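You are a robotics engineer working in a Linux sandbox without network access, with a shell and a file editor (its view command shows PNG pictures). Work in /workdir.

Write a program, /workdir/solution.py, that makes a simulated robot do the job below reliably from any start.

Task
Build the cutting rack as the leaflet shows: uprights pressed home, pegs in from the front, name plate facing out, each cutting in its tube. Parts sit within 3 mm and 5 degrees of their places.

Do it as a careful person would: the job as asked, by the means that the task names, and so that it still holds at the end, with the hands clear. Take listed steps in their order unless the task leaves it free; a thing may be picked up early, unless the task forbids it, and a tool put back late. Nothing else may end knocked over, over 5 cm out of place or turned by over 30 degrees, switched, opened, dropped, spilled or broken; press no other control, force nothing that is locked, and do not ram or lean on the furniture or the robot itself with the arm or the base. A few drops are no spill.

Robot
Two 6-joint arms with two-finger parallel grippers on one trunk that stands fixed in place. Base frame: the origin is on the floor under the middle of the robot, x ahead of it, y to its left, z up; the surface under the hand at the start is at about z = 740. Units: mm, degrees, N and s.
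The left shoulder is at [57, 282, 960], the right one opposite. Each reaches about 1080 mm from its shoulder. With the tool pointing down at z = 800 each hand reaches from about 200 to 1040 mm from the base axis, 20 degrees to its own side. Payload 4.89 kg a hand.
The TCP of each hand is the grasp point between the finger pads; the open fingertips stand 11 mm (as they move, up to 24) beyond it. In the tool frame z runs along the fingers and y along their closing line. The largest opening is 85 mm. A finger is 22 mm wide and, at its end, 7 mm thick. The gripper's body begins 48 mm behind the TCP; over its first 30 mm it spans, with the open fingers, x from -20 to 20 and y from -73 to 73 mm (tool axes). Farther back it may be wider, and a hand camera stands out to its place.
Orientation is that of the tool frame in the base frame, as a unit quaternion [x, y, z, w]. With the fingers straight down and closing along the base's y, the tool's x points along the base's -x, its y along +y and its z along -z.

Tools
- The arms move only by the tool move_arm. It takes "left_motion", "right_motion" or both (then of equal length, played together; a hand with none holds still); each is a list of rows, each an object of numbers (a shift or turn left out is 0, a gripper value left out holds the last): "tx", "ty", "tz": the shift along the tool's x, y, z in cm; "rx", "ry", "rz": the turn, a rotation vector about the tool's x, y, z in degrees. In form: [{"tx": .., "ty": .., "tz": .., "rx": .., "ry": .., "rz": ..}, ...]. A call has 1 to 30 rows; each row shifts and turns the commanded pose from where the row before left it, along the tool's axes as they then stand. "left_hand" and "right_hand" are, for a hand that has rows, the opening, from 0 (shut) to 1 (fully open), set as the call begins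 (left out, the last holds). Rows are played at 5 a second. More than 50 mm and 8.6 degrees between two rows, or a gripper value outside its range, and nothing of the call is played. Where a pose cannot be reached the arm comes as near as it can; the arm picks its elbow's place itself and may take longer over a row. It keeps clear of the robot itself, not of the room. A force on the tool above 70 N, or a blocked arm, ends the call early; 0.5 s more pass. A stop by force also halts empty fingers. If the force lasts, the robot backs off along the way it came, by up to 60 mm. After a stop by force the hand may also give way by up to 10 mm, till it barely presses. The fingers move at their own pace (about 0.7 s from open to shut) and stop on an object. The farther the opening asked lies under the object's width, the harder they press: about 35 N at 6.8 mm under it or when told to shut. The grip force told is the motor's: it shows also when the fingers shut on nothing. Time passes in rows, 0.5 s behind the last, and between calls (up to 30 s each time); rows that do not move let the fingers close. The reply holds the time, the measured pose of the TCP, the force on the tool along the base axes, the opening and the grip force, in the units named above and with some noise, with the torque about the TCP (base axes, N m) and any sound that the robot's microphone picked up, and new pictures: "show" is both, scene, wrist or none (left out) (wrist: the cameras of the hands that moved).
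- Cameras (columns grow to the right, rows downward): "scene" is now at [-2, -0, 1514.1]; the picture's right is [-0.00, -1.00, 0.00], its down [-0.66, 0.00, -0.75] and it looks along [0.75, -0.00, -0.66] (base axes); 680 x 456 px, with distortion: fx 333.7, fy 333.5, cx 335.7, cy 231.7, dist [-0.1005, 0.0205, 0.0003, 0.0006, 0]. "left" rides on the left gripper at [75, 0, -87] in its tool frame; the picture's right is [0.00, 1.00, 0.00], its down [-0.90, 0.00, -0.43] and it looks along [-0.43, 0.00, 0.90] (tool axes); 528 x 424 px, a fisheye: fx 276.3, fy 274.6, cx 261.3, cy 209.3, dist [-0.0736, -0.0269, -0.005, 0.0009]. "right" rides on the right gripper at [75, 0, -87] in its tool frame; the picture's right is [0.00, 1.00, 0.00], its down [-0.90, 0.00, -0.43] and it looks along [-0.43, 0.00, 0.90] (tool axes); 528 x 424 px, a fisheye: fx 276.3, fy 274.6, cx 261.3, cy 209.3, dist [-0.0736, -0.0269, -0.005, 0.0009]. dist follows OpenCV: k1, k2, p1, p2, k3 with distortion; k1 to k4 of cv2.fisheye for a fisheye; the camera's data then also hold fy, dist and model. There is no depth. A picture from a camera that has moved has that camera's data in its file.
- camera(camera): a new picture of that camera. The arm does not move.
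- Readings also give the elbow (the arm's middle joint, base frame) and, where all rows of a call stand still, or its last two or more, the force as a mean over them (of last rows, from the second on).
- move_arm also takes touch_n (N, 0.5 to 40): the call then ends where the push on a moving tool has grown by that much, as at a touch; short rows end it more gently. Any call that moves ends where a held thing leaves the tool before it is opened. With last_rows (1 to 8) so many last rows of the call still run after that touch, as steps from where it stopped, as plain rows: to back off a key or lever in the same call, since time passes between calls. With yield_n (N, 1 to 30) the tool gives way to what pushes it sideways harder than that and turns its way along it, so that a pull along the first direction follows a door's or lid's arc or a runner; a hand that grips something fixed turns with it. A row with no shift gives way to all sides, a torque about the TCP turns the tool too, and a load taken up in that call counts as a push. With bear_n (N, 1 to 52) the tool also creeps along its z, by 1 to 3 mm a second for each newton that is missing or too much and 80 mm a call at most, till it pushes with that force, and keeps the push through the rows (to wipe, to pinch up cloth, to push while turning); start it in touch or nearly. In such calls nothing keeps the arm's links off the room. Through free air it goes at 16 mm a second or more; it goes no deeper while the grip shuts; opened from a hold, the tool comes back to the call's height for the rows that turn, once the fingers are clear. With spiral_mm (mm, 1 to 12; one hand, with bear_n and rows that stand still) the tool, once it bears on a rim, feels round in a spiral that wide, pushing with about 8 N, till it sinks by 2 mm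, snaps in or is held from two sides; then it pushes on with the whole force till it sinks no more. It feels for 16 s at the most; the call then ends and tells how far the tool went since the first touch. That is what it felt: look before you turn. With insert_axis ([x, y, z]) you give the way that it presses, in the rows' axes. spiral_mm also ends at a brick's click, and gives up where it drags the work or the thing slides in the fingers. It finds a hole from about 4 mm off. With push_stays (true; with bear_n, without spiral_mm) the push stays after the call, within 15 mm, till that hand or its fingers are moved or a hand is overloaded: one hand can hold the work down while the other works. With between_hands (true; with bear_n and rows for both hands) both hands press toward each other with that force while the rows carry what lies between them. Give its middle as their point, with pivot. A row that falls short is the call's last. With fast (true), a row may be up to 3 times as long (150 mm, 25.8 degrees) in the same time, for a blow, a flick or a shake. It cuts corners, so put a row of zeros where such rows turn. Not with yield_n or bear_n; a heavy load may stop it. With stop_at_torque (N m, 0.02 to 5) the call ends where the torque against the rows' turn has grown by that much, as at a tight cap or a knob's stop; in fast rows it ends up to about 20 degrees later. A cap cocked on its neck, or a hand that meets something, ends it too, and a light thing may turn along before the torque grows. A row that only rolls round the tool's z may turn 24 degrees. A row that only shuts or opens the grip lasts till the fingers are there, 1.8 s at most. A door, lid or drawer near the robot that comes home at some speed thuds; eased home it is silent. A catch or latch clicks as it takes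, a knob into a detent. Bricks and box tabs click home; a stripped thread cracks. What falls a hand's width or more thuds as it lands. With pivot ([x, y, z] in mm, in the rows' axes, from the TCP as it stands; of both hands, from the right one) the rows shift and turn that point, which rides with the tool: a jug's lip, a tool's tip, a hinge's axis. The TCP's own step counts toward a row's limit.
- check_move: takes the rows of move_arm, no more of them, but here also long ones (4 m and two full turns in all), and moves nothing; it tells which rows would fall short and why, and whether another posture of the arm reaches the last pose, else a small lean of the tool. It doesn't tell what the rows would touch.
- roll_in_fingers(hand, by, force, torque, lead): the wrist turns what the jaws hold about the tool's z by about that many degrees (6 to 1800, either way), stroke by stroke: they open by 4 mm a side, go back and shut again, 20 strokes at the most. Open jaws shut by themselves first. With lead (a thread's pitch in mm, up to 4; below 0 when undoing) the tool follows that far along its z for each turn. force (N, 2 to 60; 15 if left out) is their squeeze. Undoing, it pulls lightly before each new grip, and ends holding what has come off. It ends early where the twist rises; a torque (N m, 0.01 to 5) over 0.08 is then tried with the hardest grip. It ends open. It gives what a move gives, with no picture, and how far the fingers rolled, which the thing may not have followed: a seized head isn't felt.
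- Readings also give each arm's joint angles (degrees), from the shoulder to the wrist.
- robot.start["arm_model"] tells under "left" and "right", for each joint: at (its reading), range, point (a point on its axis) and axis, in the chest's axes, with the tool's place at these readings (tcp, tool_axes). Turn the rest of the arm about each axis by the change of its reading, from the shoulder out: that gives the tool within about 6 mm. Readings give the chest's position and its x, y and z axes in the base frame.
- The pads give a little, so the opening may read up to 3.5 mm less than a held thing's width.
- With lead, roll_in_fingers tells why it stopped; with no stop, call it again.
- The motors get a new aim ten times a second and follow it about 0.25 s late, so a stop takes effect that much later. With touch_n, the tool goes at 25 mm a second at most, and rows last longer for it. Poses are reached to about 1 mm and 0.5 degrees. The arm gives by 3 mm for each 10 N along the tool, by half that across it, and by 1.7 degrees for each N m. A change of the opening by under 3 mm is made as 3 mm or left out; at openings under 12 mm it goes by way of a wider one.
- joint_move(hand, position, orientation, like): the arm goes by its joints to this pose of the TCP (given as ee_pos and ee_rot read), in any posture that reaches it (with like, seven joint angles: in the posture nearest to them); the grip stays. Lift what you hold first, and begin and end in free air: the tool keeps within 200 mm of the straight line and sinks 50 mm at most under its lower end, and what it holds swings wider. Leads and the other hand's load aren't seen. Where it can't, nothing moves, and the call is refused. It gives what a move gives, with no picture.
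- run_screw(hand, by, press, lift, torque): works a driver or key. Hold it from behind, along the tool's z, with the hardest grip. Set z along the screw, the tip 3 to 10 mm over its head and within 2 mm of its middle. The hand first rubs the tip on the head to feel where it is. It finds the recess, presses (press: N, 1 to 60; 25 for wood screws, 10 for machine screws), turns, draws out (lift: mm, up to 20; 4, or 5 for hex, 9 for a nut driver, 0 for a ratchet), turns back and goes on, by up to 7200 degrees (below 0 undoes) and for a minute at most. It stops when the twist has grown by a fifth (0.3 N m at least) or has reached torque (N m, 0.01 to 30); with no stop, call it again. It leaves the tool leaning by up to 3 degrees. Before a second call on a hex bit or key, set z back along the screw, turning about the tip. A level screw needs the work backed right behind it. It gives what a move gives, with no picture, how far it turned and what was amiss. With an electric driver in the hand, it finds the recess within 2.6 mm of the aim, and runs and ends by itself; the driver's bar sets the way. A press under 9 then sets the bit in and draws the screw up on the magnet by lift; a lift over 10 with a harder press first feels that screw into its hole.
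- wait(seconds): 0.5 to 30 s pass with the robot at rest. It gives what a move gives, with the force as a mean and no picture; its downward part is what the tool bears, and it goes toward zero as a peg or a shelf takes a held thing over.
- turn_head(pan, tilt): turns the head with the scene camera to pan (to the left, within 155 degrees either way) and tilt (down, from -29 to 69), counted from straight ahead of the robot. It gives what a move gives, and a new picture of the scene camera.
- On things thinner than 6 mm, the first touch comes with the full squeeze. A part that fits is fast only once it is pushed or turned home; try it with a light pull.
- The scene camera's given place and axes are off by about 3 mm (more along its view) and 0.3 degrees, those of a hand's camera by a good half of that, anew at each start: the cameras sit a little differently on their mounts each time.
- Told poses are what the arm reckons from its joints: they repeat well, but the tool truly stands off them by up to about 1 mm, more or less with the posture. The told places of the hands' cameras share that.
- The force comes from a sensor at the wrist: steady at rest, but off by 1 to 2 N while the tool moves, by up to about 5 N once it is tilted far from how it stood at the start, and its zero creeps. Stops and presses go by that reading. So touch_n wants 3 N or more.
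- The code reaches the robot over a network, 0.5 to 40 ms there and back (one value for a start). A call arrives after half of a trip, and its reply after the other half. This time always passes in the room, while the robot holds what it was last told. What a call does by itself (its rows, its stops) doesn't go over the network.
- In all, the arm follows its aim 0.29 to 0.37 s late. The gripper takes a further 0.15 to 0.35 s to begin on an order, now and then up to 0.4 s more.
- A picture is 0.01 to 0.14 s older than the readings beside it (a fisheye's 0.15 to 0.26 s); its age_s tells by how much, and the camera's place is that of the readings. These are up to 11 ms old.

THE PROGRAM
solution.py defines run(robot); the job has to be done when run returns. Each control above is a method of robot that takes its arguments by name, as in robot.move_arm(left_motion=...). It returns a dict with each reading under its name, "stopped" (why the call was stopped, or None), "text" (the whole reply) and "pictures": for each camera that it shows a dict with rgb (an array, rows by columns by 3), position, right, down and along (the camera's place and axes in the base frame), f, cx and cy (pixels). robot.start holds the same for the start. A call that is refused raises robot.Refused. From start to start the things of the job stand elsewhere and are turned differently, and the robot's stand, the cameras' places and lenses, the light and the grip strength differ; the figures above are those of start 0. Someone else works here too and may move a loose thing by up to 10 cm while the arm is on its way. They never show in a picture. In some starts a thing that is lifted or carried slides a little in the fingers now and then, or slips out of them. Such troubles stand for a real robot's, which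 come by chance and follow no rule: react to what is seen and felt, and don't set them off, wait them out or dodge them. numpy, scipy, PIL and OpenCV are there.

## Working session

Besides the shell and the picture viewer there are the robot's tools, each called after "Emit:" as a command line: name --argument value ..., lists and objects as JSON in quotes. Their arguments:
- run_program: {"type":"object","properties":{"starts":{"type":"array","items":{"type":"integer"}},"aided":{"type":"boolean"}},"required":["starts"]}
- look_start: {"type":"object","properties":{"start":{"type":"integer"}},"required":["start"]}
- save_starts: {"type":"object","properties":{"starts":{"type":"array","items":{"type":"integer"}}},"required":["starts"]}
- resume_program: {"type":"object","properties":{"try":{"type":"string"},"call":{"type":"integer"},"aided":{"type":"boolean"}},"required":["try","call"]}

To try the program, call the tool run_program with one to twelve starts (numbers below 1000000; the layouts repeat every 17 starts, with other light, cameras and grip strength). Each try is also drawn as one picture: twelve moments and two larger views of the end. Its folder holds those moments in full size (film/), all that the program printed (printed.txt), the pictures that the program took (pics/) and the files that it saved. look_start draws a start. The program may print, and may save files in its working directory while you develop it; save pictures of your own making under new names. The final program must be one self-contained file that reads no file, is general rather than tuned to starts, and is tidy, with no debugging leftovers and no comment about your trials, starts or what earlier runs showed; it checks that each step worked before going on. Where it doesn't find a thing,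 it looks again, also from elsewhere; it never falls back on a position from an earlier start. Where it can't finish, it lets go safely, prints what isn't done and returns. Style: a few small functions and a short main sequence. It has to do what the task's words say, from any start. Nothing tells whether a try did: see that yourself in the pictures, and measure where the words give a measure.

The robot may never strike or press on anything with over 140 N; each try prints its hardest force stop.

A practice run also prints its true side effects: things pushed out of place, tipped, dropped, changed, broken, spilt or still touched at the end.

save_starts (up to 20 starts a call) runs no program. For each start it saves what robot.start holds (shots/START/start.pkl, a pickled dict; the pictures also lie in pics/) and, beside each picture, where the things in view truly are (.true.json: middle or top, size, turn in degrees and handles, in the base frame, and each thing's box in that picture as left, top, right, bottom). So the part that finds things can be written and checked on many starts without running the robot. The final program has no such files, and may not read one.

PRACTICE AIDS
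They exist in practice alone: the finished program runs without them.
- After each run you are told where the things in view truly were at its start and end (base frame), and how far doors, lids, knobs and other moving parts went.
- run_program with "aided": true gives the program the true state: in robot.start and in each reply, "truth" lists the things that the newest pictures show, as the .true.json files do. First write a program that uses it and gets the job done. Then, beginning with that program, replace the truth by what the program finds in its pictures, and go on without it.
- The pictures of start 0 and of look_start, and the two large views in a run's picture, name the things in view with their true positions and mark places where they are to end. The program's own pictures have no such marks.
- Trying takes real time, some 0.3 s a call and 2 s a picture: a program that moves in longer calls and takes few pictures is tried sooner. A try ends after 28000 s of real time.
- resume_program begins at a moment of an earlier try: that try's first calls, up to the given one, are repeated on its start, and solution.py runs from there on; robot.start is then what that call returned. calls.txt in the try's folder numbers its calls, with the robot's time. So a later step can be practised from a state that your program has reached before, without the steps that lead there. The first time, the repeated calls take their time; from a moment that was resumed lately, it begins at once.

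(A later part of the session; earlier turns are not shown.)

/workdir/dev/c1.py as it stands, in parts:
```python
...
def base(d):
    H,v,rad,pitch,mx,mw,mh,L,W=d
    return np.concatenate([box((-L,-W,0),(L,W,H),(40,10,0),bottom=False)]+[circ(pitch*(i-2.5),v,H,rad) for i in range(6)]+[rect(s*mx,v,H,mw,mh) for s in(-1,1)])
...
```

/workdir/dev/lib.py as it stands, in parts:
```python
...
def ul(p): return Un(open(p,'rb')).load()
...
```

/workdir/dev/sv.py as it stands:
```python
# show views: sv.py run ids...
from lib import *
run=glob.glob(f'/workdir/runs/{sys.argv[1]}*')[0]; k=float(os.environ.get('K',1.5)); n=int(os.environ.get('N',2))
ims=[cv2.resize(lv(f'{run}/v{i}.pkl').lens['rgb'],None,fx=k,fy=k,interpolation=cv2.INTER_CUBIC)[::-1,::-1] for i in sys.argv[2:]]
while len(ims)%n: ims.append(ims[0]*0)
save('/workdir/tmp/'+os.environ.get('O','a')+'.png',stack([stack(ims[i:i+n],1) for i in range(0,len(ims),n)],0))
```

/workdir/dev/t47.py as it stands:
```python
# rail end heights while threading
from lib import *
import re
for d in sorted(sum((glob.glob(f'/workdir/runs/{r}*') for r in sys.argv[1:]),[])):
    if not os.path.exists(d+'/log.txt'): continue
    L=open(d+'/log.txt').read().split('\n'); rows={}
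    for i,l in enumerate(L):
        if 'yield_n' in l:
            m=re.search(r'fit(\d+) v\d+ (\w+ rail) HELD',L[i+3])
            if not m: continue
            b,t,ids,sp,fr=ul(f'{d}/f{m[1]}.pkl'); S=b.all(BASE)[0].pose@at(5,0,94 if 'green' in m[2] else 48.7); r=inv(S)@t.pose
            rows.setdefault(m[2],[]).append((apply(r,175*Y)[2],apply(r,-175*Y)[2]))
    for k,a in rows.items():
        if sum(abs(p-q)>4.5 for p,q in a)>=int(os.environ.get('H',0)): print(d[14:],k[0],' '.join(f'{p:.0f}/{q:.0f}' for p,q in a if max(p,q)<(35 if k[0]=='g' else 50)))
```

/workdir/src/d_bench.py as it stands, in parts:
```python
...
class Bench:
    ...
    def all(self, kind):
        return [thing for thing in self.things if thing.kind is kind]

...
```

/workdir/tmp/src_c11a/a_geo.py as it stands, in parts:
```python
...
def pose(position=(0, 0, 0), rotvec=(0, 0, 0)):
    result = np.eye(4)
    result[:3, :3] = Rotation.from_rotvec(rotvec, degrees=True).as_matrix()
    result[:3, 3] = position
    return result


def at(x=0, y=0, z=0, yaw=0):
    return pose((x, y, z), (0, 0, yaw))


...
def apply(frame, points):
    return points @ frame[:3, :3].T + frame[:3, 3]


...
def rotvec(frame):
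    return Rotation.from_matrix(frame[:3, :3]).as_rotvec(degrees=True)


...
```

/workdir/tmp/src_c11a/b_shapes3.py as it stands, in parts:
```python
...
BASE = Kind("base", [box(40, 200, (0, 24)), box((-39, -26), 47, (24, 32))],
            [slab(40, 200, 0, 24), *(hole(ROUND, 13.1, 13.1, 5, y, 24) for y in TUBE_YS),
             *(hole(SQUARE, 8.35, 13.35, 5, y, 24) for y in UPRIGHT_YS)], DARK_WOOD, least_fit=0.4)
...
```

Emit:
run_program --starts '[245,247,248,249,250,251,252,253,254,257,261,263]'

```text
start 245: the program ran to its end; ended at 1078 s after 704 calls; force stops 0; side effects: none; picture: runs/064_start245/film.png
truly, at the start (base frame, mm): rack base middle [788.0, 146.0, 756.0], turned -92.0 degrees; locking peg middle [692.0, 514.0, 749.0], turned -95.0 degrees; locking peg middle [673.0, 587.0, 749.0], turned 75.0 degrees; dark rail middle [679.0, 143.0, 756.0], turned -90.0 degrees; green rail middle [918.0, 141.0, 756.0], turned -100.0 degrees; rooting tube middle [688.0, 418.0, 808.0], turned -88.0 degrees; pothos cutting middle [736.0, -248.0, 812.0], turned -89.0 degrees; rooting tube middle [743.0, 419.0, 808.0], turned -88.0 degrees; inch plant cutting middle [909.0, 518.0, 812.0], turned -114.0 degrees; rooting tube middle [798.0, 421.0, 808.0], turned -88.0 degrees; coleus cutting middle [800.0, 568.0, 812.0], turned -114.0 degrees; rooting tube middle [674.0, -120.0, 808.0], turned -90.0 degrees; pothos cutting middle [856.0, -245.0, 812.0], turned -89.0 degrees; rooting tube middle [729.0, -119.0, 808.0], turned -90.0 degrees; inch plant cutting middle [854.0, 543.0, 812.0], turned -114.0 degrees; rooting tube middle [784.0, -119.0, 808.0], turned -90.0 degrees
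truly, at the end (base frame, mm): rack base middle [788.0, 146.0, 756.0], turned -92.0 degrees; locking peg middle [798.0, 321.0, 851.0], turned -92.0 degrees; locking peg middle [784.0, -29.0, 851.0], turned -92.0 degrees; dark rail middle [793.0, 145.0, 793.0], turned -92.0 degrees; green rail middle [793.0, 146.0, 838.0], turned -92.0 degrees; rooting tube middle [794.0, 171.0, 807.0], turned -91.0 degrees; pothos cutting middle [799.0, 276.0, 864.0], turned -92.0 degrees; rooting tube middle [796.0, 224.0, 807.0], turned -92.0 degrees; inch plant cutting middle [797.0, 224.0, 864.0], turned -92.0 degrees; rooting tube middle [799.0, 275.0, 807.0], turned -92.0 degrees; coleus cutting middle [789.0, 15.0, 864.0], turned -92.0 degrees; rooting tube middle [788.0, 15.0, 807.0], turned -92.0 degrees; pothos cutting middle [792.0, 119.0, 864.0], turned -92.0 degrees; rooting tube middle [790.0, 67.0, 807.0], turned -92.0 degrees; inch plant cutting middle [790.0, 68.0, 864.0], turned -93.0 degrees; rooting tube middle [792.0, 119.0, 807.0], turned -92.0 degrees
The rack is built.

start 247: the program ran to its end; ended at 1091 s after 689 calls; force stops 0; side effects: none; picture: runs/064_start247/film.png
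truly, at the start (base frame, mm): rack base middle [796.0, 43.0, 756.0], turned -95.0 degrees; locking peg middle [711.0, 388.0, 749.0], turned -85.0 degrees; locking peg middle [680.0, 438.0, 749.0], turned -95.0 degrees; dark rail middle [685.0, 50.0, 756.0], turned -90.0 degrees; green rail middle [954.0, 9.0, 756.0], turned -96.0 degrees; rooting tube middle [666.0, 304.0, 808.0], turned -86.0 degrees; pothos cutting middle [854.0, -323.0, 812.0], turned -90.0 degrees; rooting tube middle [721.0, 308.0, 808.0], turned -86.0 degrees; inch plant cutting middle [884.0, 455.0, 812.0], turned -99.0 degrees; rooting tube middle [776.0, 311.0, 808.0], turned -86.0 degrees; coleus cutting middle [766.0, 474.0, 812.0], turned -99.0 degrees; rooting tube middle [642.0, -215.0, 808.0], turned -88.0 degrees; pothos cutting middle [974.0, -324.0, 812.0], turned -90.0 degrees; rooting tube middle [697.0, -213.0, 808.0], turned -88.0 degrees; inch plant cutting middle [825.0, 464.0, 812.0], turned -99.0 degrees; rooting tube middle [752.0, -212.0, 808.0], turned -88.0 degrees
truly, at the end (base frame, mm): rack base middle [796.0, 43.0, 756.0], turned -95.0 degrees; locking peg middle [815.0, 218.0, 851.0], turned -96.0 degrees; locking peg middle [782.0, -131.0, 851.0], turned -95.0 degrees; dark rail middle [801.0, 43.0, 793.0], turned -95.0 degrees; green rail middle [801.0, 43.0, 838.0], turned -95.0 degrees; rooting tube middle [803.0, 69.0, 807.0], turned -95.0 degrees; pothos cutting middle [813.0, 172.0, 864.0], turned -96.0 degrees; rooting tube middle [808.0, 121.0, 807.0], turned -95.0 degrees; inch plant cutting middle [807.0, 121.0, 864.0], turned -96.0 degrees; rooting tube middle [813.0, 172.0, 807.0], turned -96.0 degrees; coleus cutting middle [788.0, -86.0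, 864.0], turned -95.0 degrees; rooting tube middle [788.0, -86.0, 807.0], turned -95.0 degrees; pothos cutting middle [799.0, 18.0, 864.0], turned -99.0 degrees; rooting tube middle [794.0, -34.0, 807.0], turned -96.0 degrees; inch plant cutting middle [794.0, -34.0, 864.0], turned -95.0 degrees; rooting tube middle [799.0, 17.0, 807.0], turned -95.0 degrees
The rack is built.

start 248: the program ran to its end; ended at 1276 s after 792 calls; force stops 0; side effects: none; picture: runs/064_start248/film.png
truly, at the start (base frame, mm): rack base middle [854.0, 4.0, 756.0], turned -98.0 degrees; locking peg middle [810.0, 408.0, 749.0], turned -101.0 degrees; locking peg middle [707.0, 336.0, 749.0], turned -55.0 degrees; dark rail middle [720.0, 6.0, 756.0], turned -92.0 degrees; green rail middle [979.0, 16.0, 756.0], turned -89.0 degrees; rooting tube middle [730.0, 265.0, 808.0], turned -90.0 degrees; pothos cutting middle [822.0, -411.0, 812.0], turned -77.0 degrees; rooting tube middle [785.0, 265.0, 808.0], turned -90.0 degrees; inch plant cutting middle [1031.0, 381.0, 812.0], turned -79.0 degrees; rooting tube middle [840.0, 265.0, 808.0], turned -90.0 degrees; coleus cutting middle [913.0, 359.0, 812.0], turned -79.0 degrees; rooting tube middle [777.0, -255.0, 808.0], turned -96.0 degrees; pothos cutting middle [939.0, -385.0, 812.0], turned -77.0 degrees; rooting tube middle [832.0, -260.0, 808.0], turned -96.0 degrees; inch plant cutting middle [972.0, 370.0, 812.0], turned -79.0 degrees; rooting tube middle [886.0, -266.0, 808.0], turned -96.0 degrees
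truly, at the end (base frame, mm): rack base middle [854.0, 4.0, 756.0], turned -98.0 degrees; locking peg middle [832.0, -170.0, 851.0], turned -98.0 degrees; locking peg middle [882.0, 177.0, 851.0], turned -98.0 degrees; dark rail middle [859.0, 4.0, 793.0], turned -98.0 degrees; green rail middle [859.0, 4.0, 838.0], turned -98.0 degrees; rooting tube middle [862.0, 29.0, 807.0], turned -98.0 degrees; pothos cutting middle [877.0, 131.0, 864.0], turned -97.0 degrees; rooting tube middle [870.0, 81.0, 807.0], turned -98.0 degrees; inch plant cutting middle [870.0, 82.0, 864.0], turned -97.0 degrees; rooting tube middle [878.0, 132.0, 807.0], turned -98.0 degrees; coleus cutting middle [840.0, -125.0, 864.0], turned -98.0 degrees; rooting tube middle [848.0, -73.0, 807.0], turned -98.0 degrees; pothos cutting middle [854.0, -22.0, 864.0], turned -99.0 degrees; rooting tube middle [855.0, -22.0, 807.0], turned -98.0 degrees; inch plant cutting middle [848.0, -73.0, 864.0], turned -98.0 degrees; rooting tube middle [840.0, -125.0, 807.0], turned -98.0 degrees
The green rail does not come up with the hand; trying again
The rack is built.

start 249: the program ran to its end; ended at 1177 s after 758 calls; force stops 0; side effects: none; picture: runs/064_start249/film.png
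truly, at the start (base frame, mm): rack base middle [845.0, -63.0, 756.0], turned -90.0 degrees; locking peg middle [709.0, 277.0, 749.0], turned -89.0 degrees; locking peg middle [737.0, 368.0, 749.0], turned 2.0 degrees; dark rail middle [741.0, -50.0, 756.0], turned -90.0 degrees; green rail middle [1012.0, -62.0, 756.0], turned -92.0 degrees; rooting tube middle [737.0, 206.0, 808.0], turned -88.0 degrees; pothos cutting middle [832.0, -463.0, 812.0], turned -81.0 degrees; rooting tube middle [792.0, 208.0, 808.0], turned -88.0 degrees; inch plant cutting middle [936.0, 336.0, 812.0], turned -98.0 degrees; rooting tube middle [847.0, 209.0, 808.0], turned -88.0 degrees; coleus cutting middle [817.0, 353.0, 812.0], turned -98.0 degrees; rooting tube middle [731.0, -315.0, 808.0], turned -90.0 degrees; pothos cutting middle [951.0, -444.0, 812.0], turned -81.0 degrees; rooting tube middle [786.0, -315.0, 808.0], turned -90.0 degrees; inch plant cutting middle [877.0, 345.0, 812.0], turned -98.0 degrees; rooting tube middle [841.0, -316.0, 808.0], turned -90.0 degrees
truly, at the end (base frame, mm): rack base middle [845.0, -63.0, 756.0], turned -90.0 degrees; locking peg middle [847.0, 112.0, 851.0], turned -90.0 degrees; locking peg middle [849.0, -238.0, 851.0], turned -89.0 degrees; dark rail middle [850.0, -63.0, 793.0], turned -90.0 degrees; green rail middle [850.0, -63.0, 838.0], turned -90.0 degrees; rooting tube middle [850.0, -37.0, 807.0], turned -89.0 degrees; pothos cutting middle [849.0, 67.0, 864.0], turned -89.0 degrees; rooting tube middle [851.0, 14.0, 807.0], turned -89.0 degrees; inch plant cutting middle [850.0, 14.0, 864.0], turned -89.0 degrees; rooting tube middle [849.0, 67.0, 807.0], turned -89.0 degrees; coleus cutting middle [850.0, -194.0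, 864.0], turned -90.0 degrees; rooting tube middle [851.0, -193.0, 807.0], turned -90.0 degrees; pothos cutting middle [851.0, -89.0, 864.0], turned -90.0 degrees; rooting tube middle [850.0, -142.0, 807.0], turned -90.0 degrees; inch plant cutting middle [850.0, -142.0, 864.0], turned -90.0 degrees; rooting tube middle [851.0, -90.0, 807.0], turned -89.0 degrees
The rack is built.

start 250: the program ran to its end; ended at 1131 s after 739 calls; force stops 0; side effects: none; picture: runs/064_start250/film.png
truly, at the start (base frame, mm): rack base middle [817.0, 38.0, 756.0], turned -90.0 degrees; locking peg middle [649.0, 336.0, 749.0], turned -82.0 degrees; locking peg middle [661.0, 475.0, 749.0], turned -73.0 degrees; dark rail middle [682.0, 37.0, 756.0], turned -94.0 degrees; green rail middle [958.0, 38.0, 756.0], turned -92.0 degrees; rooting tube middle [728.0, 331.0, 808.0], turned -98.0 degrees; pothos cutting middle [835.0, -336.0, 812.0], turned -108.0 degrees; rooting tube middle [782.0, 323.0, 808.0], turned -98.0 degrees; inch plant cutting middle [886.0, 448.0, 812.0], turned -99.0 degrees; rooting tube middle [837.0, 316.0, 808.0], turned -98.0 degrees; coleus cutting middle [768.0, 467.0, 812.0], turned -99.0 degrees; rooting tube middle [684.0, -216.0, 808.0], turned -91.0 degrees; pothos cutting middle [949.0, -373.0, 812.0], turned -108.0 degrees; rooting tube middle [739.0, -217.0, 808.0], turned -91.0 degrees; inch plant cutting middle [827.0, 457.0, 812.0], turned -99.0 degrees; rooting tube middle [794.0, -218.0, 808.0], turned -91.0 degrees
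truly, at the end (base frame, mm): rack base middle [817.0, 38.0, 756.0], turned -90.0 degrees; locking peg middle [821.0, 214.0, 851.0], turned -91.0 degrees; locking peg middle [819.0, -136.0, 851.0], turned -91.0 degrees; dark rail middle [822.0, 38.0, 793.0], turned -90.0 degrees; green rail middle [822.0, 38.0, 838.0], turned -90.0 degrees; rooting tube middle [821.0, -92.0, 807.0], turned -90.0 degrees; pothos cutting middle [823.0, 168.0, 864.0], turned -91.0 degrees; rooting tube middle [823.0, 115.0, 807.0], turned -90.0 degrees; inch plant cutting middle [824.0, 115.0, 864.0], turned -90.0 degrees; rooting tube middle [824.0, 168.0, 807.0], turned -91.0 degrees; coleus cutting middle [820.0, -92.0, 864.0], turned -95.0 degrees; rooting tube middle [822.0, -41.0, 807.0], turned -91.0 degrees; pothos cutting middle [823.0, 11.0, 864.0], turned -91.0 degrees; rooting tube middle [822.0, 12.0, 807.0], turned -90.0 degrees; inch plant cutting middle [821.0, -41.0, 864.0], turned -90.0 degrees; rooting tube middle [822.0, 64.0, 807.0], turned -90.0 degrees
The cutting is not in the fingers; trying again
The rack is built.

start 251: the program ran to its end; ended at 1277 s after 832 calls; force stops 0; side effects: none; picture: runs/064_start251/film.png
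truly, at the start (base frame, mm): rack base middle [835.0, 8.0, 756.0], turned -93.0 degrees; locking peg middle [725.0, 343.0, 749.0], turned -103.0 degrees; locking peg middle [739.0, 433.0, 749.0], turned -83.0 degrees; dark rail middle [734.0, 11.0, 756.0], turned -88.0 degrees; green rail middle [978.0, -16.0, 756.0], turned -88.0 degrees; rooting tube middle [730.0, 265.0, 808.0], turned -90.0 degrees; pothos cutting middle [880.0, -361.0, 812.0], turned -105.0 degrees; rooting tube middle [785.0, 265.0, 808.0], turned -90.0 degrees; inch plant cutting middle [975.0, 417.0, 812.0], turned -66.0 degrees; rooting tube middle [840.0, 265.0, 808.0], turned -90.0 degrees; coleus cutting middle [865.0, 369.0, 812.0], turned -66.0 degrees; rooting tube middle [728.0, -271.0, 808.0], turned -89.0 degrees; rooting tube middle [783.0, -270.0, 808.0], turned -89.0 degrees; inch plant cutting middle [920.0, 393.0, 812.0], turned -66.0 degrees; rooting tube middle [837.0, -268.0, 808.0], turned -89.0 degrees; name plate middle [739.0, -383.0, 767.0], turned -65.0 degrees
truly, at the end (base frame, mm): rack base middle [835.0, 8.0, 756.0], turned -93.0 degrees; locking peg middle [846.0, 183.0, 851.0], turned -93.0 degrees; locking peg middle [830.0, -167.0, 851.0], turned -93.0 degrees; dark rail middle [841.0, 8.0, 793.0], turned -93.0 degrees; green rail middle [840.0, 8.0, 838.0], turned -93.0 degrees; rooting tube middle [842.0, 33.0, 807.0], turned -93.0 degrees; pothos cutting middle [846.0, 138.0, 864.0], turned -92.0 degrees; rooting tube middle [844.0, 86.0, 807.0], turned -93.0 degrees; inch plant cutting middle [844.0, 87.0, 864.0], turned -92.0 degrees; rooting tube middle [846.0, 138.0, 807.0], turned -93.0 degrees; coleus cutting middle [834.0, -122.0, 864.0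], turned -92.0 degrees; rooting tube middle [835.0, -122.0, 807.0], turned -92.0 degrees; pothos cutting middle [840.0, -18.0, 864.0], turned -93.0 degrees; rooting tube middle [837.0, -70.0, 807.0], turned -93.0 degrees; inch plant cutting middle [837.0, -70.0, 864.0], turned -91.0 degrees; rooting tube middle [840.0, -18.0, 807.0], turned -93.0 degrees
The peg is not where it was; trying again
The cutting is not in the fingers; trying again
The cutting is not between the fingers; trying again
The cutting is not between the fingers; trying again
The rack is built.

start 252: the program ran to its end; ended at 1069 s after 702 calls; force stops 0; side effects: none; picture: runs/064_start252/film.png
truly, at the start (base frame, mm): rack base middle [732.0, 107.0, 756.0], turned -92.0 degrees; locking peg middle [617.0, 412.0, 749.0], turned -124.0 degrees; locking peg middle [608.0, 474.0, 749.0], turned -104.0 degrees; dark rail middle [630.0, 105.0, 756.0], turned -89.0 degrees; green rail middle [860.0, 99.0, 756.0], turned -81.0 degrees; rooting tube middle [693.0, 367.0, 808.0], turned -88.0 degrees; pothos cutting middle [762.0, -308.0, 812.0], turned -92.0 degrees; rooting tube middle [748.0, 369.0, 808.0], turned -88.0 degrees; inch plant cutting middle [822.0, 504.0, 812.0], turned -87.0 degrees; rooting tube middle [803.0, 370.0, 808.0], turned -88.0 degrees; coleus cutting middle [702.0, 497.0, 812.0], turned -87.0 degrees; rooting tube middle [753.0, -167.0, 808.0], turned -98.0 degrees; pothos cutting middle [882.0, -313.0, 812.0], turned -92.0 degrees; rooting tube middle [808.0, -174.0, 808.0], turned -98.0 degrees; inch plant cutting middle [762.0, 500.0, 812.0], turned -87.0 degrees; rooting tube middle [863.0, -181.0, 808.0], turned -98.0 degrees
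truly, at the end (base frame, mm): rack base middle [732.0, 107.0, 756.0], turned -92.0 degrees; locking peg middle [741.0, 282.0, 851.0], turned -92.0 degrees; locking peg middle [727.0, -68.0, 851.0], turned -93.0 degrees; dark rail middle [736.0, 107.0, 793.0], turned -92.0 degrees; green rail middle [736.0, 107.0, 838.0], turned -92.0 degrees; rooting tube middle [740.0, 184.0, 807.0], turned -92.0 degrees; pothos cutting middle [742.0, 236.0, 864.0], turned -93.0 degrees; rooting tube middle [742.0, 237.0, 807.0], turned -92.0 degrees; inch plant cutting middle [740.0, 185.0, 864.0], turned -93.0 degrees; rooting tube middle [737.0, 133.0, 807.0], turned -92.0 degrees; coleus cutting middle [730.0, -22.0, 864.0], turned -93.0 degrees; rooting tube middle [735.0, 81.0, 807.0], turned -92.0 degrees; pothos cutting middle [735.0, 81.0, 864.0], turned -92.0 degrees; rooting tube middle [733.0, 29.0, 807.0], turned -92.0 degrees; inch plant cutting middle [733.0, 30.0, 864.0], turned -93.0 degrees; rooting tube middle [731.0, -23.0, 807.0], turned -92.0 degrees
The rack is built.

start 253: the program ran to its end; ended at 1066 s after 714 calls; force stops 0; side effects: none; picture: runs/064_start253/film.png
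truly, at the start (base frame, mm): rack base middle [779.0, 87.0, 756.0], turned -87.0 degrees; locking peg middle [619.0, 450.0, 749.0], turned -91.0 degrees; locking peg middle [650.0, 556.0, 749.0], turned -65.0 degrees; dark rail middle [606.0, 88.0, 756.0], turned -90.0 degrees; green rail middle [904.0, 64.0, 756.0], turned -96.0 degrees; rooting tube middle [649.0, 378.0, 808.0], turned -94.0 degrees; pothos cutting middle [797.0, -323.0, 812.0], turned -62.0 degrees; rooting tube middle [703.0, 374.0, 808.0], turned -94.0 degrees; inch plant cutting middle [822.0, 481.0, 812.0], turned -84.0 degrees; rooting tube middle [758.0, 371.0, 808.0], turned -94.0 degrees; coleus cutting middle [702.0, 469.0, 812.0], turned -84.0 degrees; rooting tube middle [615.0, -168.0, 808.0], turned -90.0 degrees; pothos cutting middle [903.0, -267.0, 812.0], turned -62.0 degrees; rooting tube middle [670.0, -168.0, 808.0], turned -90.0 degrees; inch plant cutting middle [762.0, 475.0, 812.0], turned -84.0 degrees; rooting tube middle [725.0, -168.0, 808.0], turned -90.0 degrees
truly, at the end (base frame, mm): rack base middle [779.0, 87.0, 756.0], turned -87.0 degrees; locking peg middle [770.0, 262.0, 851.0], turned -87.0 degrees; locking peg middle [791.0, -88.0, 851.0], turned -87.0 degrees; dark rail middle [783.0, 87.0, 793.0], turned -87.0 degrees; green rail middle [783.0, 87.0, 838.0], turned -87.0 degrees; rooting tube middle [791.0, -43.0, 807.0], turned -86.0 degrees; pothos cutting middle [776.0, 216.0, 864.0], turned -87.0 degrees; rooting tube middle [779.0, 164.0, 807.0], turned -86.0 degrees; inch plant cutting middle [778.0, 165.0, 864.0], turned -86.0 degrees; rooting tube middle [776.0, 217.0, 807.0], turned -86.0 degrees; coleus cutting middle [791.0, -43.0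, 864.0], turned -87.0 degrees; rooting tube middle [788.0, 9.0, 807.0], turned -86.0 degrees; pothos cutting middle [785.0, 60.0, 864.0], turned -87.0 degrees; rooting tube middle [785.0, 60.0, 807.0], turned -86.0 degrees; inch plant cutting middle [787.0, 10.0, 864.0], turned -87.0 degrees; rooting tube middle [782.0, 112.0, 807.0], turned -87.0 degrees
The rack is built.

start 254: the program ran to its end; ended at 1112 s after 726 calls; force stops 0; side effects: none; picture: runs/064_start254/film.png
truly, at the start (base frame, mm): rack base middle [757.0, -42.0, 756.0], turned -94.0 degrees; locking peg middle [647.0, 299.0, 749.0], turned 35.0 degrees; locking peg middle [610.0, 364.0, 749.0], turned -95.0 degrees; dark rail middle [615.0, -51.0, 756.0], turned -94.0 degrees; green rail middle [866.0, -44.0, 756.0], turned -90.0 degrees; rooting tube middle [630.0, 215.0, 808.0], turned -90.0 degrees; pothos cutting middle [694.0, -459.0, 812.0], turned -76.0 degrees; rooting tube middle [685.0, 215.0, 808.0], turned -90.0 degrees; inch plant cutting middle [889.0, 338.0, 812.0], turned -85.0 degrees; rooting tube middle [740.0, 215.0, 808.0], turned -90.0 degrees; coleus cutting middle [770.0, 327.0, 812.0], turned -85.0 degrees; rooting tube middle [640.0, -314.0, 808.0], turned -88.0 degrees; pothos cutting middle [810.0, -430.0, 812.0], turned -76.0 degrees; rooting tube middle [695.0, -313.0, 808.0], turned -88.0 degrees; inch plant cutting middle [829.0, 332.0, 812.0], turned -85.0 degrees; rooting tube middle [750.0, -311.0, 808.0], turned -88.0 degrees
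truly, at the end (base frame, mm): rack base middle [757.0, -42.0, 756.0], turned -94.0 degrees; locking peg middle [771.0, 132.0, 851.0], turned -94.0 degrees; locking peg middle [748.0, -217.0, 851.0], turned -94.0 degrees; dark rail middle [762.0, -43.0, 793.0], turned -94.0 degrees; green rail middle [762.0, -43.0, 838.0], turned -94.0 degrees; rooting tube middle [764.0, -17.0, 807.0], turned -94.0 degrees; pothos cutting middle [770.0, 87.0, 864.0], turned -94.0 degrees; rooting tube middle [767.0, 35.0, 807.0], turned -94.0 degrees; inch plant cutting middle [767.0, 35.0, 864.0], turned -94.0 degrees; rooting tube middle [770.0, 87.0, 807.0], turned -94.0 degrees; coleus cutting middle [752.0, -172.0, 864.0], turned -93.0 degrees; rooting tube middle [753.0, -173.0, 807.0], turned -93.0 degrees; pothos cutting middle [761.0, -68.0, 864.0], turned -94.0 degrees; rooting tube middle [757.0, -120.0, 807.0], turned -93.0 degrees; inch plant cutting middle [758.0, -120.0, 864.0], turned -94.0 degrees; rooting tube middle [761.0, -69.0, 807.0], turned -94.0 degrees
The rack is built.

start 257: the program ran to its end; ended at 443 s after 306 calls; force stops 0; side effects: none; picture: runs/064_start257/film.png
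truly, at the start (base frame, mm): rack base middle [852.0, 7.0, 756.0], turned -83.0 degrees; locking peg middle [698.0, 351.0, 749.0], turned -116.0 degrees; locking peg middle [806.0, 465.0, 749.0], turned -60.0 degrees; dark rail middle [728.0, 11.0, 756.0], turned -95.0 degrees; green rail middle [992.0, -19.0, 756.0], turned -89.0 degrees; rooting tube middle [708.0, 263.0, 808.0], turned -90.0 degrees; pothos cutting middle [809.0, -419.0, 812.0], turned -83.0 degrees; rooting tube middle [763.0, 264.0, 808.0], turned -90.0 degrees; inch plant cutting middle [979.0, 358.0, 812.0], turned -92.0 degrees; rooting tube middle [818.0, 264.0, 808.0], turned -90.0 degrees; coleus cutting middle [859.0, 362.0, 812.0], turned -92.0 degrees; rooting tube middle [716.0, -268.0, 808.0], turned -92.0 degrees; pothos cutting middle [928.0, -404.0, 812.0], turned -83.0 degrees; rooting tube middle [771.0, -270.0, 808.0], turned -92.0 degrees; inch plant cutting middle [919.0, 360.0, 812.0], turned -92.0 degrees; rooting tube middle [826.0, -272.0, 808.0], turned -92.0 degrees
truly, at the end (base frame, mm): rack base middle [852.0, 7.0, 756.0], turned -83.0 degrees; locking peg middle [698.0, 351.0, 749.0], turned -116.0 degrees; locking peg middle [806.0, 465.0, 749.0], turned -60.0 degrees; dark rail middle [857.0, 7.0, 793.0], turned -83.0 degrees; green rail middle [878.0, 9.0, 845.0], turned -88.0 degrees; rooting tube middle [708.0, 263.0, 808.0], turned -90.0 degrees; pothos cutting middle [809.0, -419.0, 812.0], turned -83.0 degrees; rooting tube middle [763.0, 264.0, 808.0], turned -90.0 degrees; inch plant cutting middle [979.0, 358.0, 812.0], turned -92.0 degrees; rooting tube middle [818.0, 264.0, 808.0], turned -90.0 degrees; coleus cutting middle [859.0, 362.0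, 812.0], turned -92.0 degrees; rooting tube middle [716.0, -268.0, 808.0], turned -92.0 degrees; pothos cutting middle [928.0, -404.0, 812.0], turned -83.0 degrees; rooting tube middle [771.0, -270.0, 808.0], turned -92.0 degrees; inch plant cutting middle [919.0, 360.0, 812.0], turned -92.0 degrees; rooting tube middle [826.0, -272.0, 808.0], turned -92.0 degrees
The green rail is not in the fingers; trying again
Giving up: there is no way to grip the green rail. Not in place: 1 x green rail, 2 x peg, 1 x name plate, 6 x tube, 6 x cutting

start 261: the program ran to its end; ended at 1184 s after 777 calls; force stops 0; side effects: none; picture: runs/064_start261/film.png
truly, at the start (base frame, mm): rack base middle [875.0, 95.0, 756.0], turned -91.0 degrees; locking peg middle [697.0, 421.0, 749.0], turned -114.0 degrees; locking peg middle [745.0, 538.0, 749.0], turned -99.0 degrees; dark rail middle [739.0, 101.0, 756.0], turned -100.0 degrees; green rail middle [991.0, 91.0, 756.0], turned -89.0 degrees; rooting tube middle [798.0, 380.0, 808.0], turned -93.0 degrees; pothos cutting middle [794.0, -255.0, 812.0], turned -103.0 degrees; rooting tube middle [853.0, 377.0, 808.0], turned -93.0 degrees; inch plant cutting middle [984.0, 476.0, 812.0], turned -111.0 degrees; rooting tube middle [908.0, 374.0, 808.0], turned -93.0 degrees; coleus cutting middle [872.0, 519.0, 812.0], turned -111.0 degrees; rooting tube middle [730.0, -165.0, 808.0], turned -90.0 degrees; pothos cutting middle [911.0, -281.0, 812.0], turned -103.0 degrees; rooting tube middle [785.0, -165.0, 808.0], turned -90.0 degrees; inch plant cutting middle [928.0, 497.0, 812.0], turned -111.0 degrees; rooting tube middle [840.0, -165.0, 808.0], turned -90.0 degrees
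truly, at the end (base frame, mm): rack base middle [875.0, 95.0, 756.0], turned -91.0 degrees; locking peg middle [880.0, 270.0, 851.0], turned -91.0 degrees; locking peg middle [876.0, -80.0, 851.0], turned -91.0 degrees; dark rail middle [880.0, 95.0, 793.0], turned -91.0 degrees; green rail middle [880.0, 95.0, 838.0], turned -91.0 degrees; rooting tube middle [881.0, 122.0, 807.0], turned -91.0 degrees; pothos cutting middle [882.0, 225.0, 864.0], turned -91.0 degrees; rooting tube middle [881.0, 173.0, 807.0], turned -90.0 degrees; inch plant cutting middle [881.0, 173.0, 864.0], turned -90.0 degrees; rooting tube middle [882.0, 225.0, 807.0], turned -90.0 degrees; coleus cutting middle [878.0, -35.0, 864.0], turned -91.0 degrees; rooting tube middle [878.0, -34.0, 807.0], turned -91.0 degrees; pothos cutting middle [880.0, 69.0, 864.0], turned -90.0 degrees; rooting tube middle [879.0, 18.0, 807.0], turned -90.0 degrees; inch plant cutting middle [880.0, 18.0, 864.0], turned -90.0 degrees; rooting tube middle [880.0, 70.0, 807.0], turned -91.0 degrees
The cutting is not in the fingers; trying again
The rack is built.

start 263: the program ran to its end; ended at 1278 s after 792 calls; force stops 0; side effects: none; picture: runs/064_start263/film.png
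truly, at the start (base frame, mm): rack base middle [866.0, -14.0, 756.0], turned -92.0 degrees; locking peg middle [698.0, 347.0, 749.0], turned -110.0 degrees; locking peg middle [732.0, 451.0, 749.0], turned -112.0 degrees; dark rail middle [715.0, 2.0, 756.0], turned -87.0 degrees; green rail middle [972.0, -8.0, 756.0], turned -85.0 degrees; rooting tube middle [760.0, 267.0, 808.0], turned -93.0 degrees; pothos cutting middle [879.0, -354.0, 812.0], turned -101.0 degrees; rooting tube middle [815.0, 264.0, 808.0], turned -93.0 degrees; inch plant cutting middle [941.0, 431.0, 812.0], turned -55.0 degrees; rooting tube middle [870.0, 261.0, 808.0], turned -93.0 degrees; coleus cutting middle [842.0, 363.0, 812.0], turned -55.0 degrees; rooting tube middle [730.0, -265.0, 808.0], turned -90.0 degrees; pothos cutting middle [997.0, -377.0, 812.0], turned -101.0 degrees; rooting tube middle [785.0, -265.0, 808.0], turned -90.0 degrees; inch plant cutting middle [892.0, 397.0, 812.0], turned -55.0 degrees; rooting tube middle [840.0, -265.0, 808.0], turned -90.0 degrees
truly, at the end (base frame, mm): rack base middle [866.0, -14.0, 756.0], turned -92.0 degrees; locking peg middle [875.0, 161.0, 851.0], turned -92.0 degrees; locking peg middle [862.0, -189.0, 851.0], turned -93.0 degrees; dark rail middle [871.0, -14.0, 793.0], turned -92.0 degrees; green rail middle [871.0, -14.0, 838.0], turned -92.0 degrees; rooting tube middle [867.0, -144.0, 807.0], turned -92.0 degrees; pothos cutting middle [877.0, 116.0, 864.0], turned -92.0 degrees; rooting tube middle [874.0, 64.0, 807.0], turned -92.0 degrees; inch plant cutting middle [874.0, 64.0, 864.0], turned -92.0 degrees; rooting tube middle [876.0, 116.0, 807.0], turned -93.0 degrees; coleus cutting middle [867.0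, -143.0, 864.0], turned -92.0 degrees; rooting tube middle [868.0, -91.0, 807.0], turned -93.0 degrees; pothos cutting middle [870.0, -40.0, 864.0], turned -92.0 degrees; rooting tube middle [870.0, -40.0, 807.0], turned -92.0 degrees; inch plant cutting middle [868.0, -91.0, 864.0], turned -94.0 degrees; rooting tube middle [872.0, 12.0, 807.0], turned -92.0 degrees
The upright does not come up with the hand; trying again
The green rail is not in the fingers; trying again
The peg is not between the fingers; trying again
The tube does not come up with the hand; trying again
The rack is built.
```

```bash
cd /workdir && export OMP_NUM_THREADS=1 OPENBLAS_NUM_THREADS=1 && sed -n '/=== STEP 3/,$p' runs/064_start257/log.txt | cut -c1-130 | awk '!/HELD/ || !seen[$3]++' | head -80; cd dev; H=1 python3 t47.py 064
```

```text
[224|309] === STEP 3 green rail (resume call 224) real 429
[228|322]   fit132 v228 base sup 0.85 d 0.3 -0.1 0.0 / 0.00 0.00 -0.20  at 851.4 7.1 6.74
[228|322] PICK green rail  [991.5 -19.7 752. ] right cost 23.4 w 52 o 66 at [  -3.1 -131.4   18.4] z [0.2, 0.18, -0.96] yaw 93 spa
[230|326]   r grip 66.0 -> 66.4 0.1 F [0.3, 0.5, -0.3] 
[232|327]   fit133 v232 green rail sup 0.99 d 0.6 1.0 0.0 / 0.00 0.00 -0.23  at 992.1 -18.7 1.11
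[234|332]   r move touch_n=6 err [-0.4 -0.5  0.1] -0.27yaw F [0.4, 0.8, -0.2] T-0.01 66.4 
[236|333]   fit134 v236 green rail sup 0.99 d 0.1 0.5 0.0 / 0.00 0.00 -0.02  at 992.2 -18.2 1.09
[238|336]   r grip 44.0 -> 52.4 30.9 F [-0.5, 0.7, 3.2] 
[239|338]   r move touch_n=25 err [-0.6 -0.2 -0.1] -0.00yaw F [0.5, 0.6, -1.1] T-0.02 52.4 
[241|339]   fit135 v241 green rail HELD sup 0.98 d 0.2 -0.0 0.1 / -0.02 -0.12 0.24
[241|339] PLACE green rail [856.4   7.7 834. ]
[244|345]   fit138 v244 green rail HELD sup 0.98 d 0.0 0.2 -0.0 / 0.02 0.02 -0.03
[244|345]   fit141 v244 base sup 0.83 d 0.3 -0.1 0.0 / 0.00 0.00 -0.07  at 851.8 7.0 6.67
[245|346]   r move touch_n=12 err [-0.4 -0.5  0.2] 0.01yaw F [0.7, 1.0, -1.0] T0.00 52.4 
[246|350]   r move touch_n=12 err [1.1 0.1 0.7] 0.01yaw F [0.3, 0.9, -1.7] T-0.01 52.4 
[247|351]   r move touch_n=12 err [0.1 0.1 0.8] 0.01yaw F [0.6, 1.0, -1.3] T-0.01 52.4 
[249|353]   r move yield_n=1.5 touch_n=12 err [ 0.3 -0.2 -0.1] 0.44yaw F [0.6, 0.7, -1.1] T0.00 52.4 
[251|354]   fit142 v251 green rail HELD sup 0.99 d 0.0 0.3 0.0 / -0.04 -0.01 -0.02
[252|356]   r move yield_n=1.5 touch_n=12 err [-0.2 -0.   0.3] -0.01yaw F [0.6, 0.3, -0.8] T0.03 52.4 
[254|357]   fit145 v254 green rail HELD sup 0.98 d -0.0 -0.2 -0.0 / -0.03 0.02 -0.03
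[255|358]   r move yield_n=1.5 touch_n=12 err [-0.4  0.2 -0.2] -0.13yaw F [1.1, 1.1, -0.3] T0.01 52.4 
[257|359]   fit148 v257 green rail HELD sup 0.99 d 0.1 0.1 -0.0 / -0.03 -0.04 0.01
[258|361]   r move yield_n=1.5 touch_n=12 err [-0.2 -0.  -0.7] -0.02yaw F [0.9, 0.8, 0.0] T-0.02 52.4 
[260|362]   fit151 v260 green rail HELD sup 1.00 d 0.2 -0.2 -0.0 / -0.03 -0.32 0.03
[261|363]   r move yield_n=1.5 touch_n=12 err [ 0.2 -0.   0.4] -0.11yaw F [0.1, 1.1, 0.0] T-0.05 52.4 
[263|364]   fit154 v263 green rail HELD sup 0.87 d 0.0 -0.1 -0.0 / -0.00 -0.19 -0.03
[264|366]   r move yield_n=1.5 touch_n=12 err [-0.4  0.1 -0.6] 0.50yaw F [0.6, 0.4, -1.6] T0.02 52.4 
[266|367]   fit157 v266 green rail HELD sup 0.87 d 0.1 -0.3 0.0 / -0.01 -0.23 -0.03
[267|369]   r move yield_n=1.5 touch_n=12 err [ 0.  -0.1  0.5] 0.03yaw F [-0.7, 1.0, 0.6] T0.00 52.4 
[269|370]   fit160 v269 green rail HELD sup 0.99 d -0.1 0.4 -0.1 / -0.05 -0.08 0.10
[270|372]   r move yield_n=1.5 touch_n=12 err [0.3 0.1 0.2] 0.02yaw F [0.6, 0.7, 0.1] T0.04 52.4 
[272|373]   fit163 v272 green rail HELD sup 0.98 d 0.1 -0.1 -0.0 / -0.03 -0.25 -0.07
[273|376]   r move yield_n=1.5 touch_n=12 err [-0.7 -0.1 -0.5] -0.20yaw F [-0.6, 1.0, 0.5] T-0.01 52.4 
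[275|376]   fit166 v275 green rail HELD sup 0.89 d 0.0 -0.3 0.0 / -0.01 -0.10 -0.01
[276|379]   !! stopped in row 10 (right hand): the held thing left the tool; the commanded pose is now the measured one | []
[276|379]   r move yield_n=1.5 touch_n=12 err [-0.4 -0.1 -0.2] -0.10yaw F [0.7, 0.6, -0.3] T0.01 44.3 stopped in row 10 
[278|380] TROUBLE in check_hold : the green rail is not in the fingers
[279|383]   r move touch_n=25 err [ 0.6 -0.1 -1. ] 0.00yaw F [0.4, 0.3, -0.9] T0.00 44.3 
[279|383] RECOVER green rail
[280|384]   r grip 66.0 -> 66.4 0.2 F [0.5, 0.6, -0.7] 
[285|398]   fit169 v285 base sup 0.82 d 0.2 0.2 0.0 / 0.00 0.00 0.34  at 851.7 7.4 7.08
[285|398]   fit170 v285 base sup 0.59 d 0.1 0.3 0.0 / 0.00 0.00 -0.00  at 851.8 7.7 7.08
[285|398]   fit171 v285 green rail sup 0.29 d -0.0 0.0 0.0 / 0.00 0.00 -0.00
[285|398]   fit172 v285 green rail sup 0.31 d -0.0 0.0 0.0 / 0.00 0.00 -0.00
[288|400]   fit173 v288 green rail sup 0.31 d -0.0 0.0 0.0 / 0.00 0.00 -0.00  at 856.8 8.3 7.08
[288|400]   fit174 v288 green rail sup 0.31 d -0.0 0.0 0.0 / 0.00 0.00 -0.00  at 856.8 8.3 7.08
[288|400]   fit175 v288 green rail sup 0.30 d -0.0 0.0 0.0 / 0.00 0.00 -0.00  at 856.8 8.3 7.08
[288|400]   fit176 v288 green rail sup 0.30 d -0.0 0.0 0.0 / 0.00 0.00 -0.00  at 856.8 8.3 7.08
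[288|400]   fit177 v288 green rail sup 0.31 d -0.0 0.0 0.0 / 0.00 0.00 -0.00  at 856.8 8.3 7.08
[288|400]   fit178 v288 green rail sup 0.31 d -0.0 0.0 0.0 / 0.00 0.00 -0.00  at 856.8 8.3 7.08
[288|400]   fit179 v288 green rail sup 0.32 d -0.0 0.0 0.0 / 0.00 0.00 -0.00  at 856.8 8.3 7.08
[288|400]   fit180 v288 green rail sup 0.32 d -0.0 0.0 0.0 / 0.00 0.00 -0.00  at 856.8 8.3 7.08
[288|400]   fit181 v288 green rail sup 0.30 d -0.0 0.0 0.0 / 0.00 0.00 -0.00  at 856.8 8.3 7.08
[288|400]   fit182 v288 green rail sup 0.30 d -0.0 0.0 0.0 / 0.00 0.00 -0.00  at 856.8 8.3 7.08
[288|400]   fit183 v288 green rail sup 0.21 d -0.0 0.0 0.0 / 0.00 0.00 -0.00  at 856.8 8.3 7.08
[288|400]   fit184 v288 green rail sup 0.21 d -0.0 0.0 0.0 / 0.00 0.00 -0.00  at 856.8 8.3 7.08
[288|400]   fit185 v288 green rail sup 0.25 d -0.0 0.0 0.0 / 0.00 0.00 -0.00  at 856.8 8.3 7.08
[288|400]   fit186 v288 green rail sup 0.25 d -0.0 0.0 0.0 / 0.00 0.00 -0.00  at 856.8 8.3 7.08
[288|400]   fit187 v288 green rail sup 0.27 d -0.0 0.0 0.0 / 0.00 0.00 -0.00  at 856.8 8.3 7.08
[288|400]   fit188 v288 green rail sup 0.27 d -0.0 0.0 0.0 / 0.00 0.00 -0.00  at 856.8 8.3 7.08
[288|400]   fit189 v288 green rail sup 0.25 d -0.0 0.0 0.0 / 0.00 0.00 -0.00  at 856.8 8.3 7.08
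[288|400]   fit190 v288 green rail sup 0.25 d -0.0 0.0 0.0 / 0.00 0.00 -0.00  at 856.8 8.3 7.08
[305|432]   TRACE green rail True [878.    9.4 844.8] up [-0.73, -0.12, 0.68]
[305|432] RECOVERED None 875.1 9.0 842.1 / -7.32 46.80 -0.61
[306|444] END real 565
064_start248 g 34/31 31/26 29/22 24/19 20/16 18/10
064_start250 d 47/47 44/42 40/38 37/35 36/30 30/29 25/26 23/22 18/19 17/15 15/12 10/10 9/6 5/2 1/1
064_start251 d 47/48 45/44 42/38 42/31 41/36
064_start252 d 49/48 45/44 41/39 37/37 36/31 31/30 26/27 26/22 22/19 17/18 14/14 11/8 7/6 3/3 1/1
064_start257 d 49/49 46/43 45/44 39/39 36/36 31/32 30/27 25/25 23/21 19/17 17/13 15/7 11/6 10/1 4/0
064_start257 g 35/30
064_start261 d 47/45 42/45 39/39 37/36 34/33 28/30 27/25 24/22 19/21 17/17 15/12 10/10 5/6 4/1 2/1
064_start261 g 32/32 27/31 24/26 22/24 21/18 16/16 13/13 9/9 6/5 2/1
064_start263 d 48/48 45/44 43/40 41/35
```

```bash
cd /workdir/dev && export OMP_NUM_THREADS=1 OPENBLAS_NUM_THREADS=1 && python3 - <<'E'
from lib import *
d='/workdir/runs/064_start257'
for i in range(144,169,3):
    b,t,ids,sp,fr=ul(f'{d}/f{i}.pkl'); base=b.all(BASE)[0]; S=base.pose@at(5,0,94); r=inv(S)@t.pose
    print(i,apply(r,175*Y),apply(r,-175*Y),rotvec(r),'tcp',t.seat.owner.pose[:3,3])
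E
K=1 N=3 python3 sv.py 064_start257 241 263 275 278 285 288; grep 'fit13[5-9]\|fit140' ../runs/064_start257/log.txt
```

```text
144 [ -2.49 175.04  42.83] [   0.4  -174.94   41.33] [0.25 0.03 0.47] tcp [ 869.2 -123.1  894.4]
147 [ -2.55 174.9   39.04] [   0.56 -175.09   39.21] [-0.03 -0.42  0.51] tcp [ 869.  -123.2  891.9]
150 [ -2.88 174.88  35.31] [   0.05 -175.11   34.92] [0.06 0.11 0.48] tcp [ 868.8 -123.1  887.7]
153 [ -2.92 174.88  34.81] [   0.23 -175.07   30.27] [0.74 0.23 0.52] tcp [ 868.8 -123.   883.6]
156 [ -2.86 174.88  35.66] [   0.53 -175.05   29.14] [ 1.07 -0.25  0.55] tcp [ 868.9 -123.   882.6]
159 [ -5.57 174.95  35.13] [   0.62 -174.98   31.31] [0.62 0.4  1.02] tcp [ 868.5 -122.6  884.5]
162 [ -6.   175.01  35.28] [   0.26 -174.88   29.22] [0.99 0.08 1.03] tcp [ 868.4 -122.7  882.6]
165 [ -6.88 175.14  35.7 ] [   0.67 -174.75   32.  ] [0.6  0.01 1.24] tcp [ 868.4 -122.3  885.3]
168 [ -7.71 175.14  35.12] [   0.46 -174.7    28.01] [ 1.17 -0.08  1.34] tcp [ 867.8 -122.4  881.6]
[241|339]   fit135 v241 green rail HELD sup 0.98 d 0.2 -0.0 0.1 / -0.02 -0.12 0.24
[241|339]   fit136 v241 green rail HELD sup 0.98 d 0.2 0.0 0.2 / -0.02 -0.24 0.25
[241|339]   fit137 v241 green rail HELD sup 0.98 d 0.0 -0.0 -0.0 / -0.03 0.01 0.05
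[244|345]   fit138 v244 green rail HELD sup 0.98 d 0.0 0.2 -0.0 / 0.02 0.02 -0.03
[244|345]   fit139 v244 green rail HELD sup 0.98 d 0.0 0.2 -0.1 / 0.02 0.04 -0.03
[244|345]   fit140 v244 green rail HELD sup 0.98 d 0.0 0.0 -0.0 / 0.02 0.00 -0.01
```

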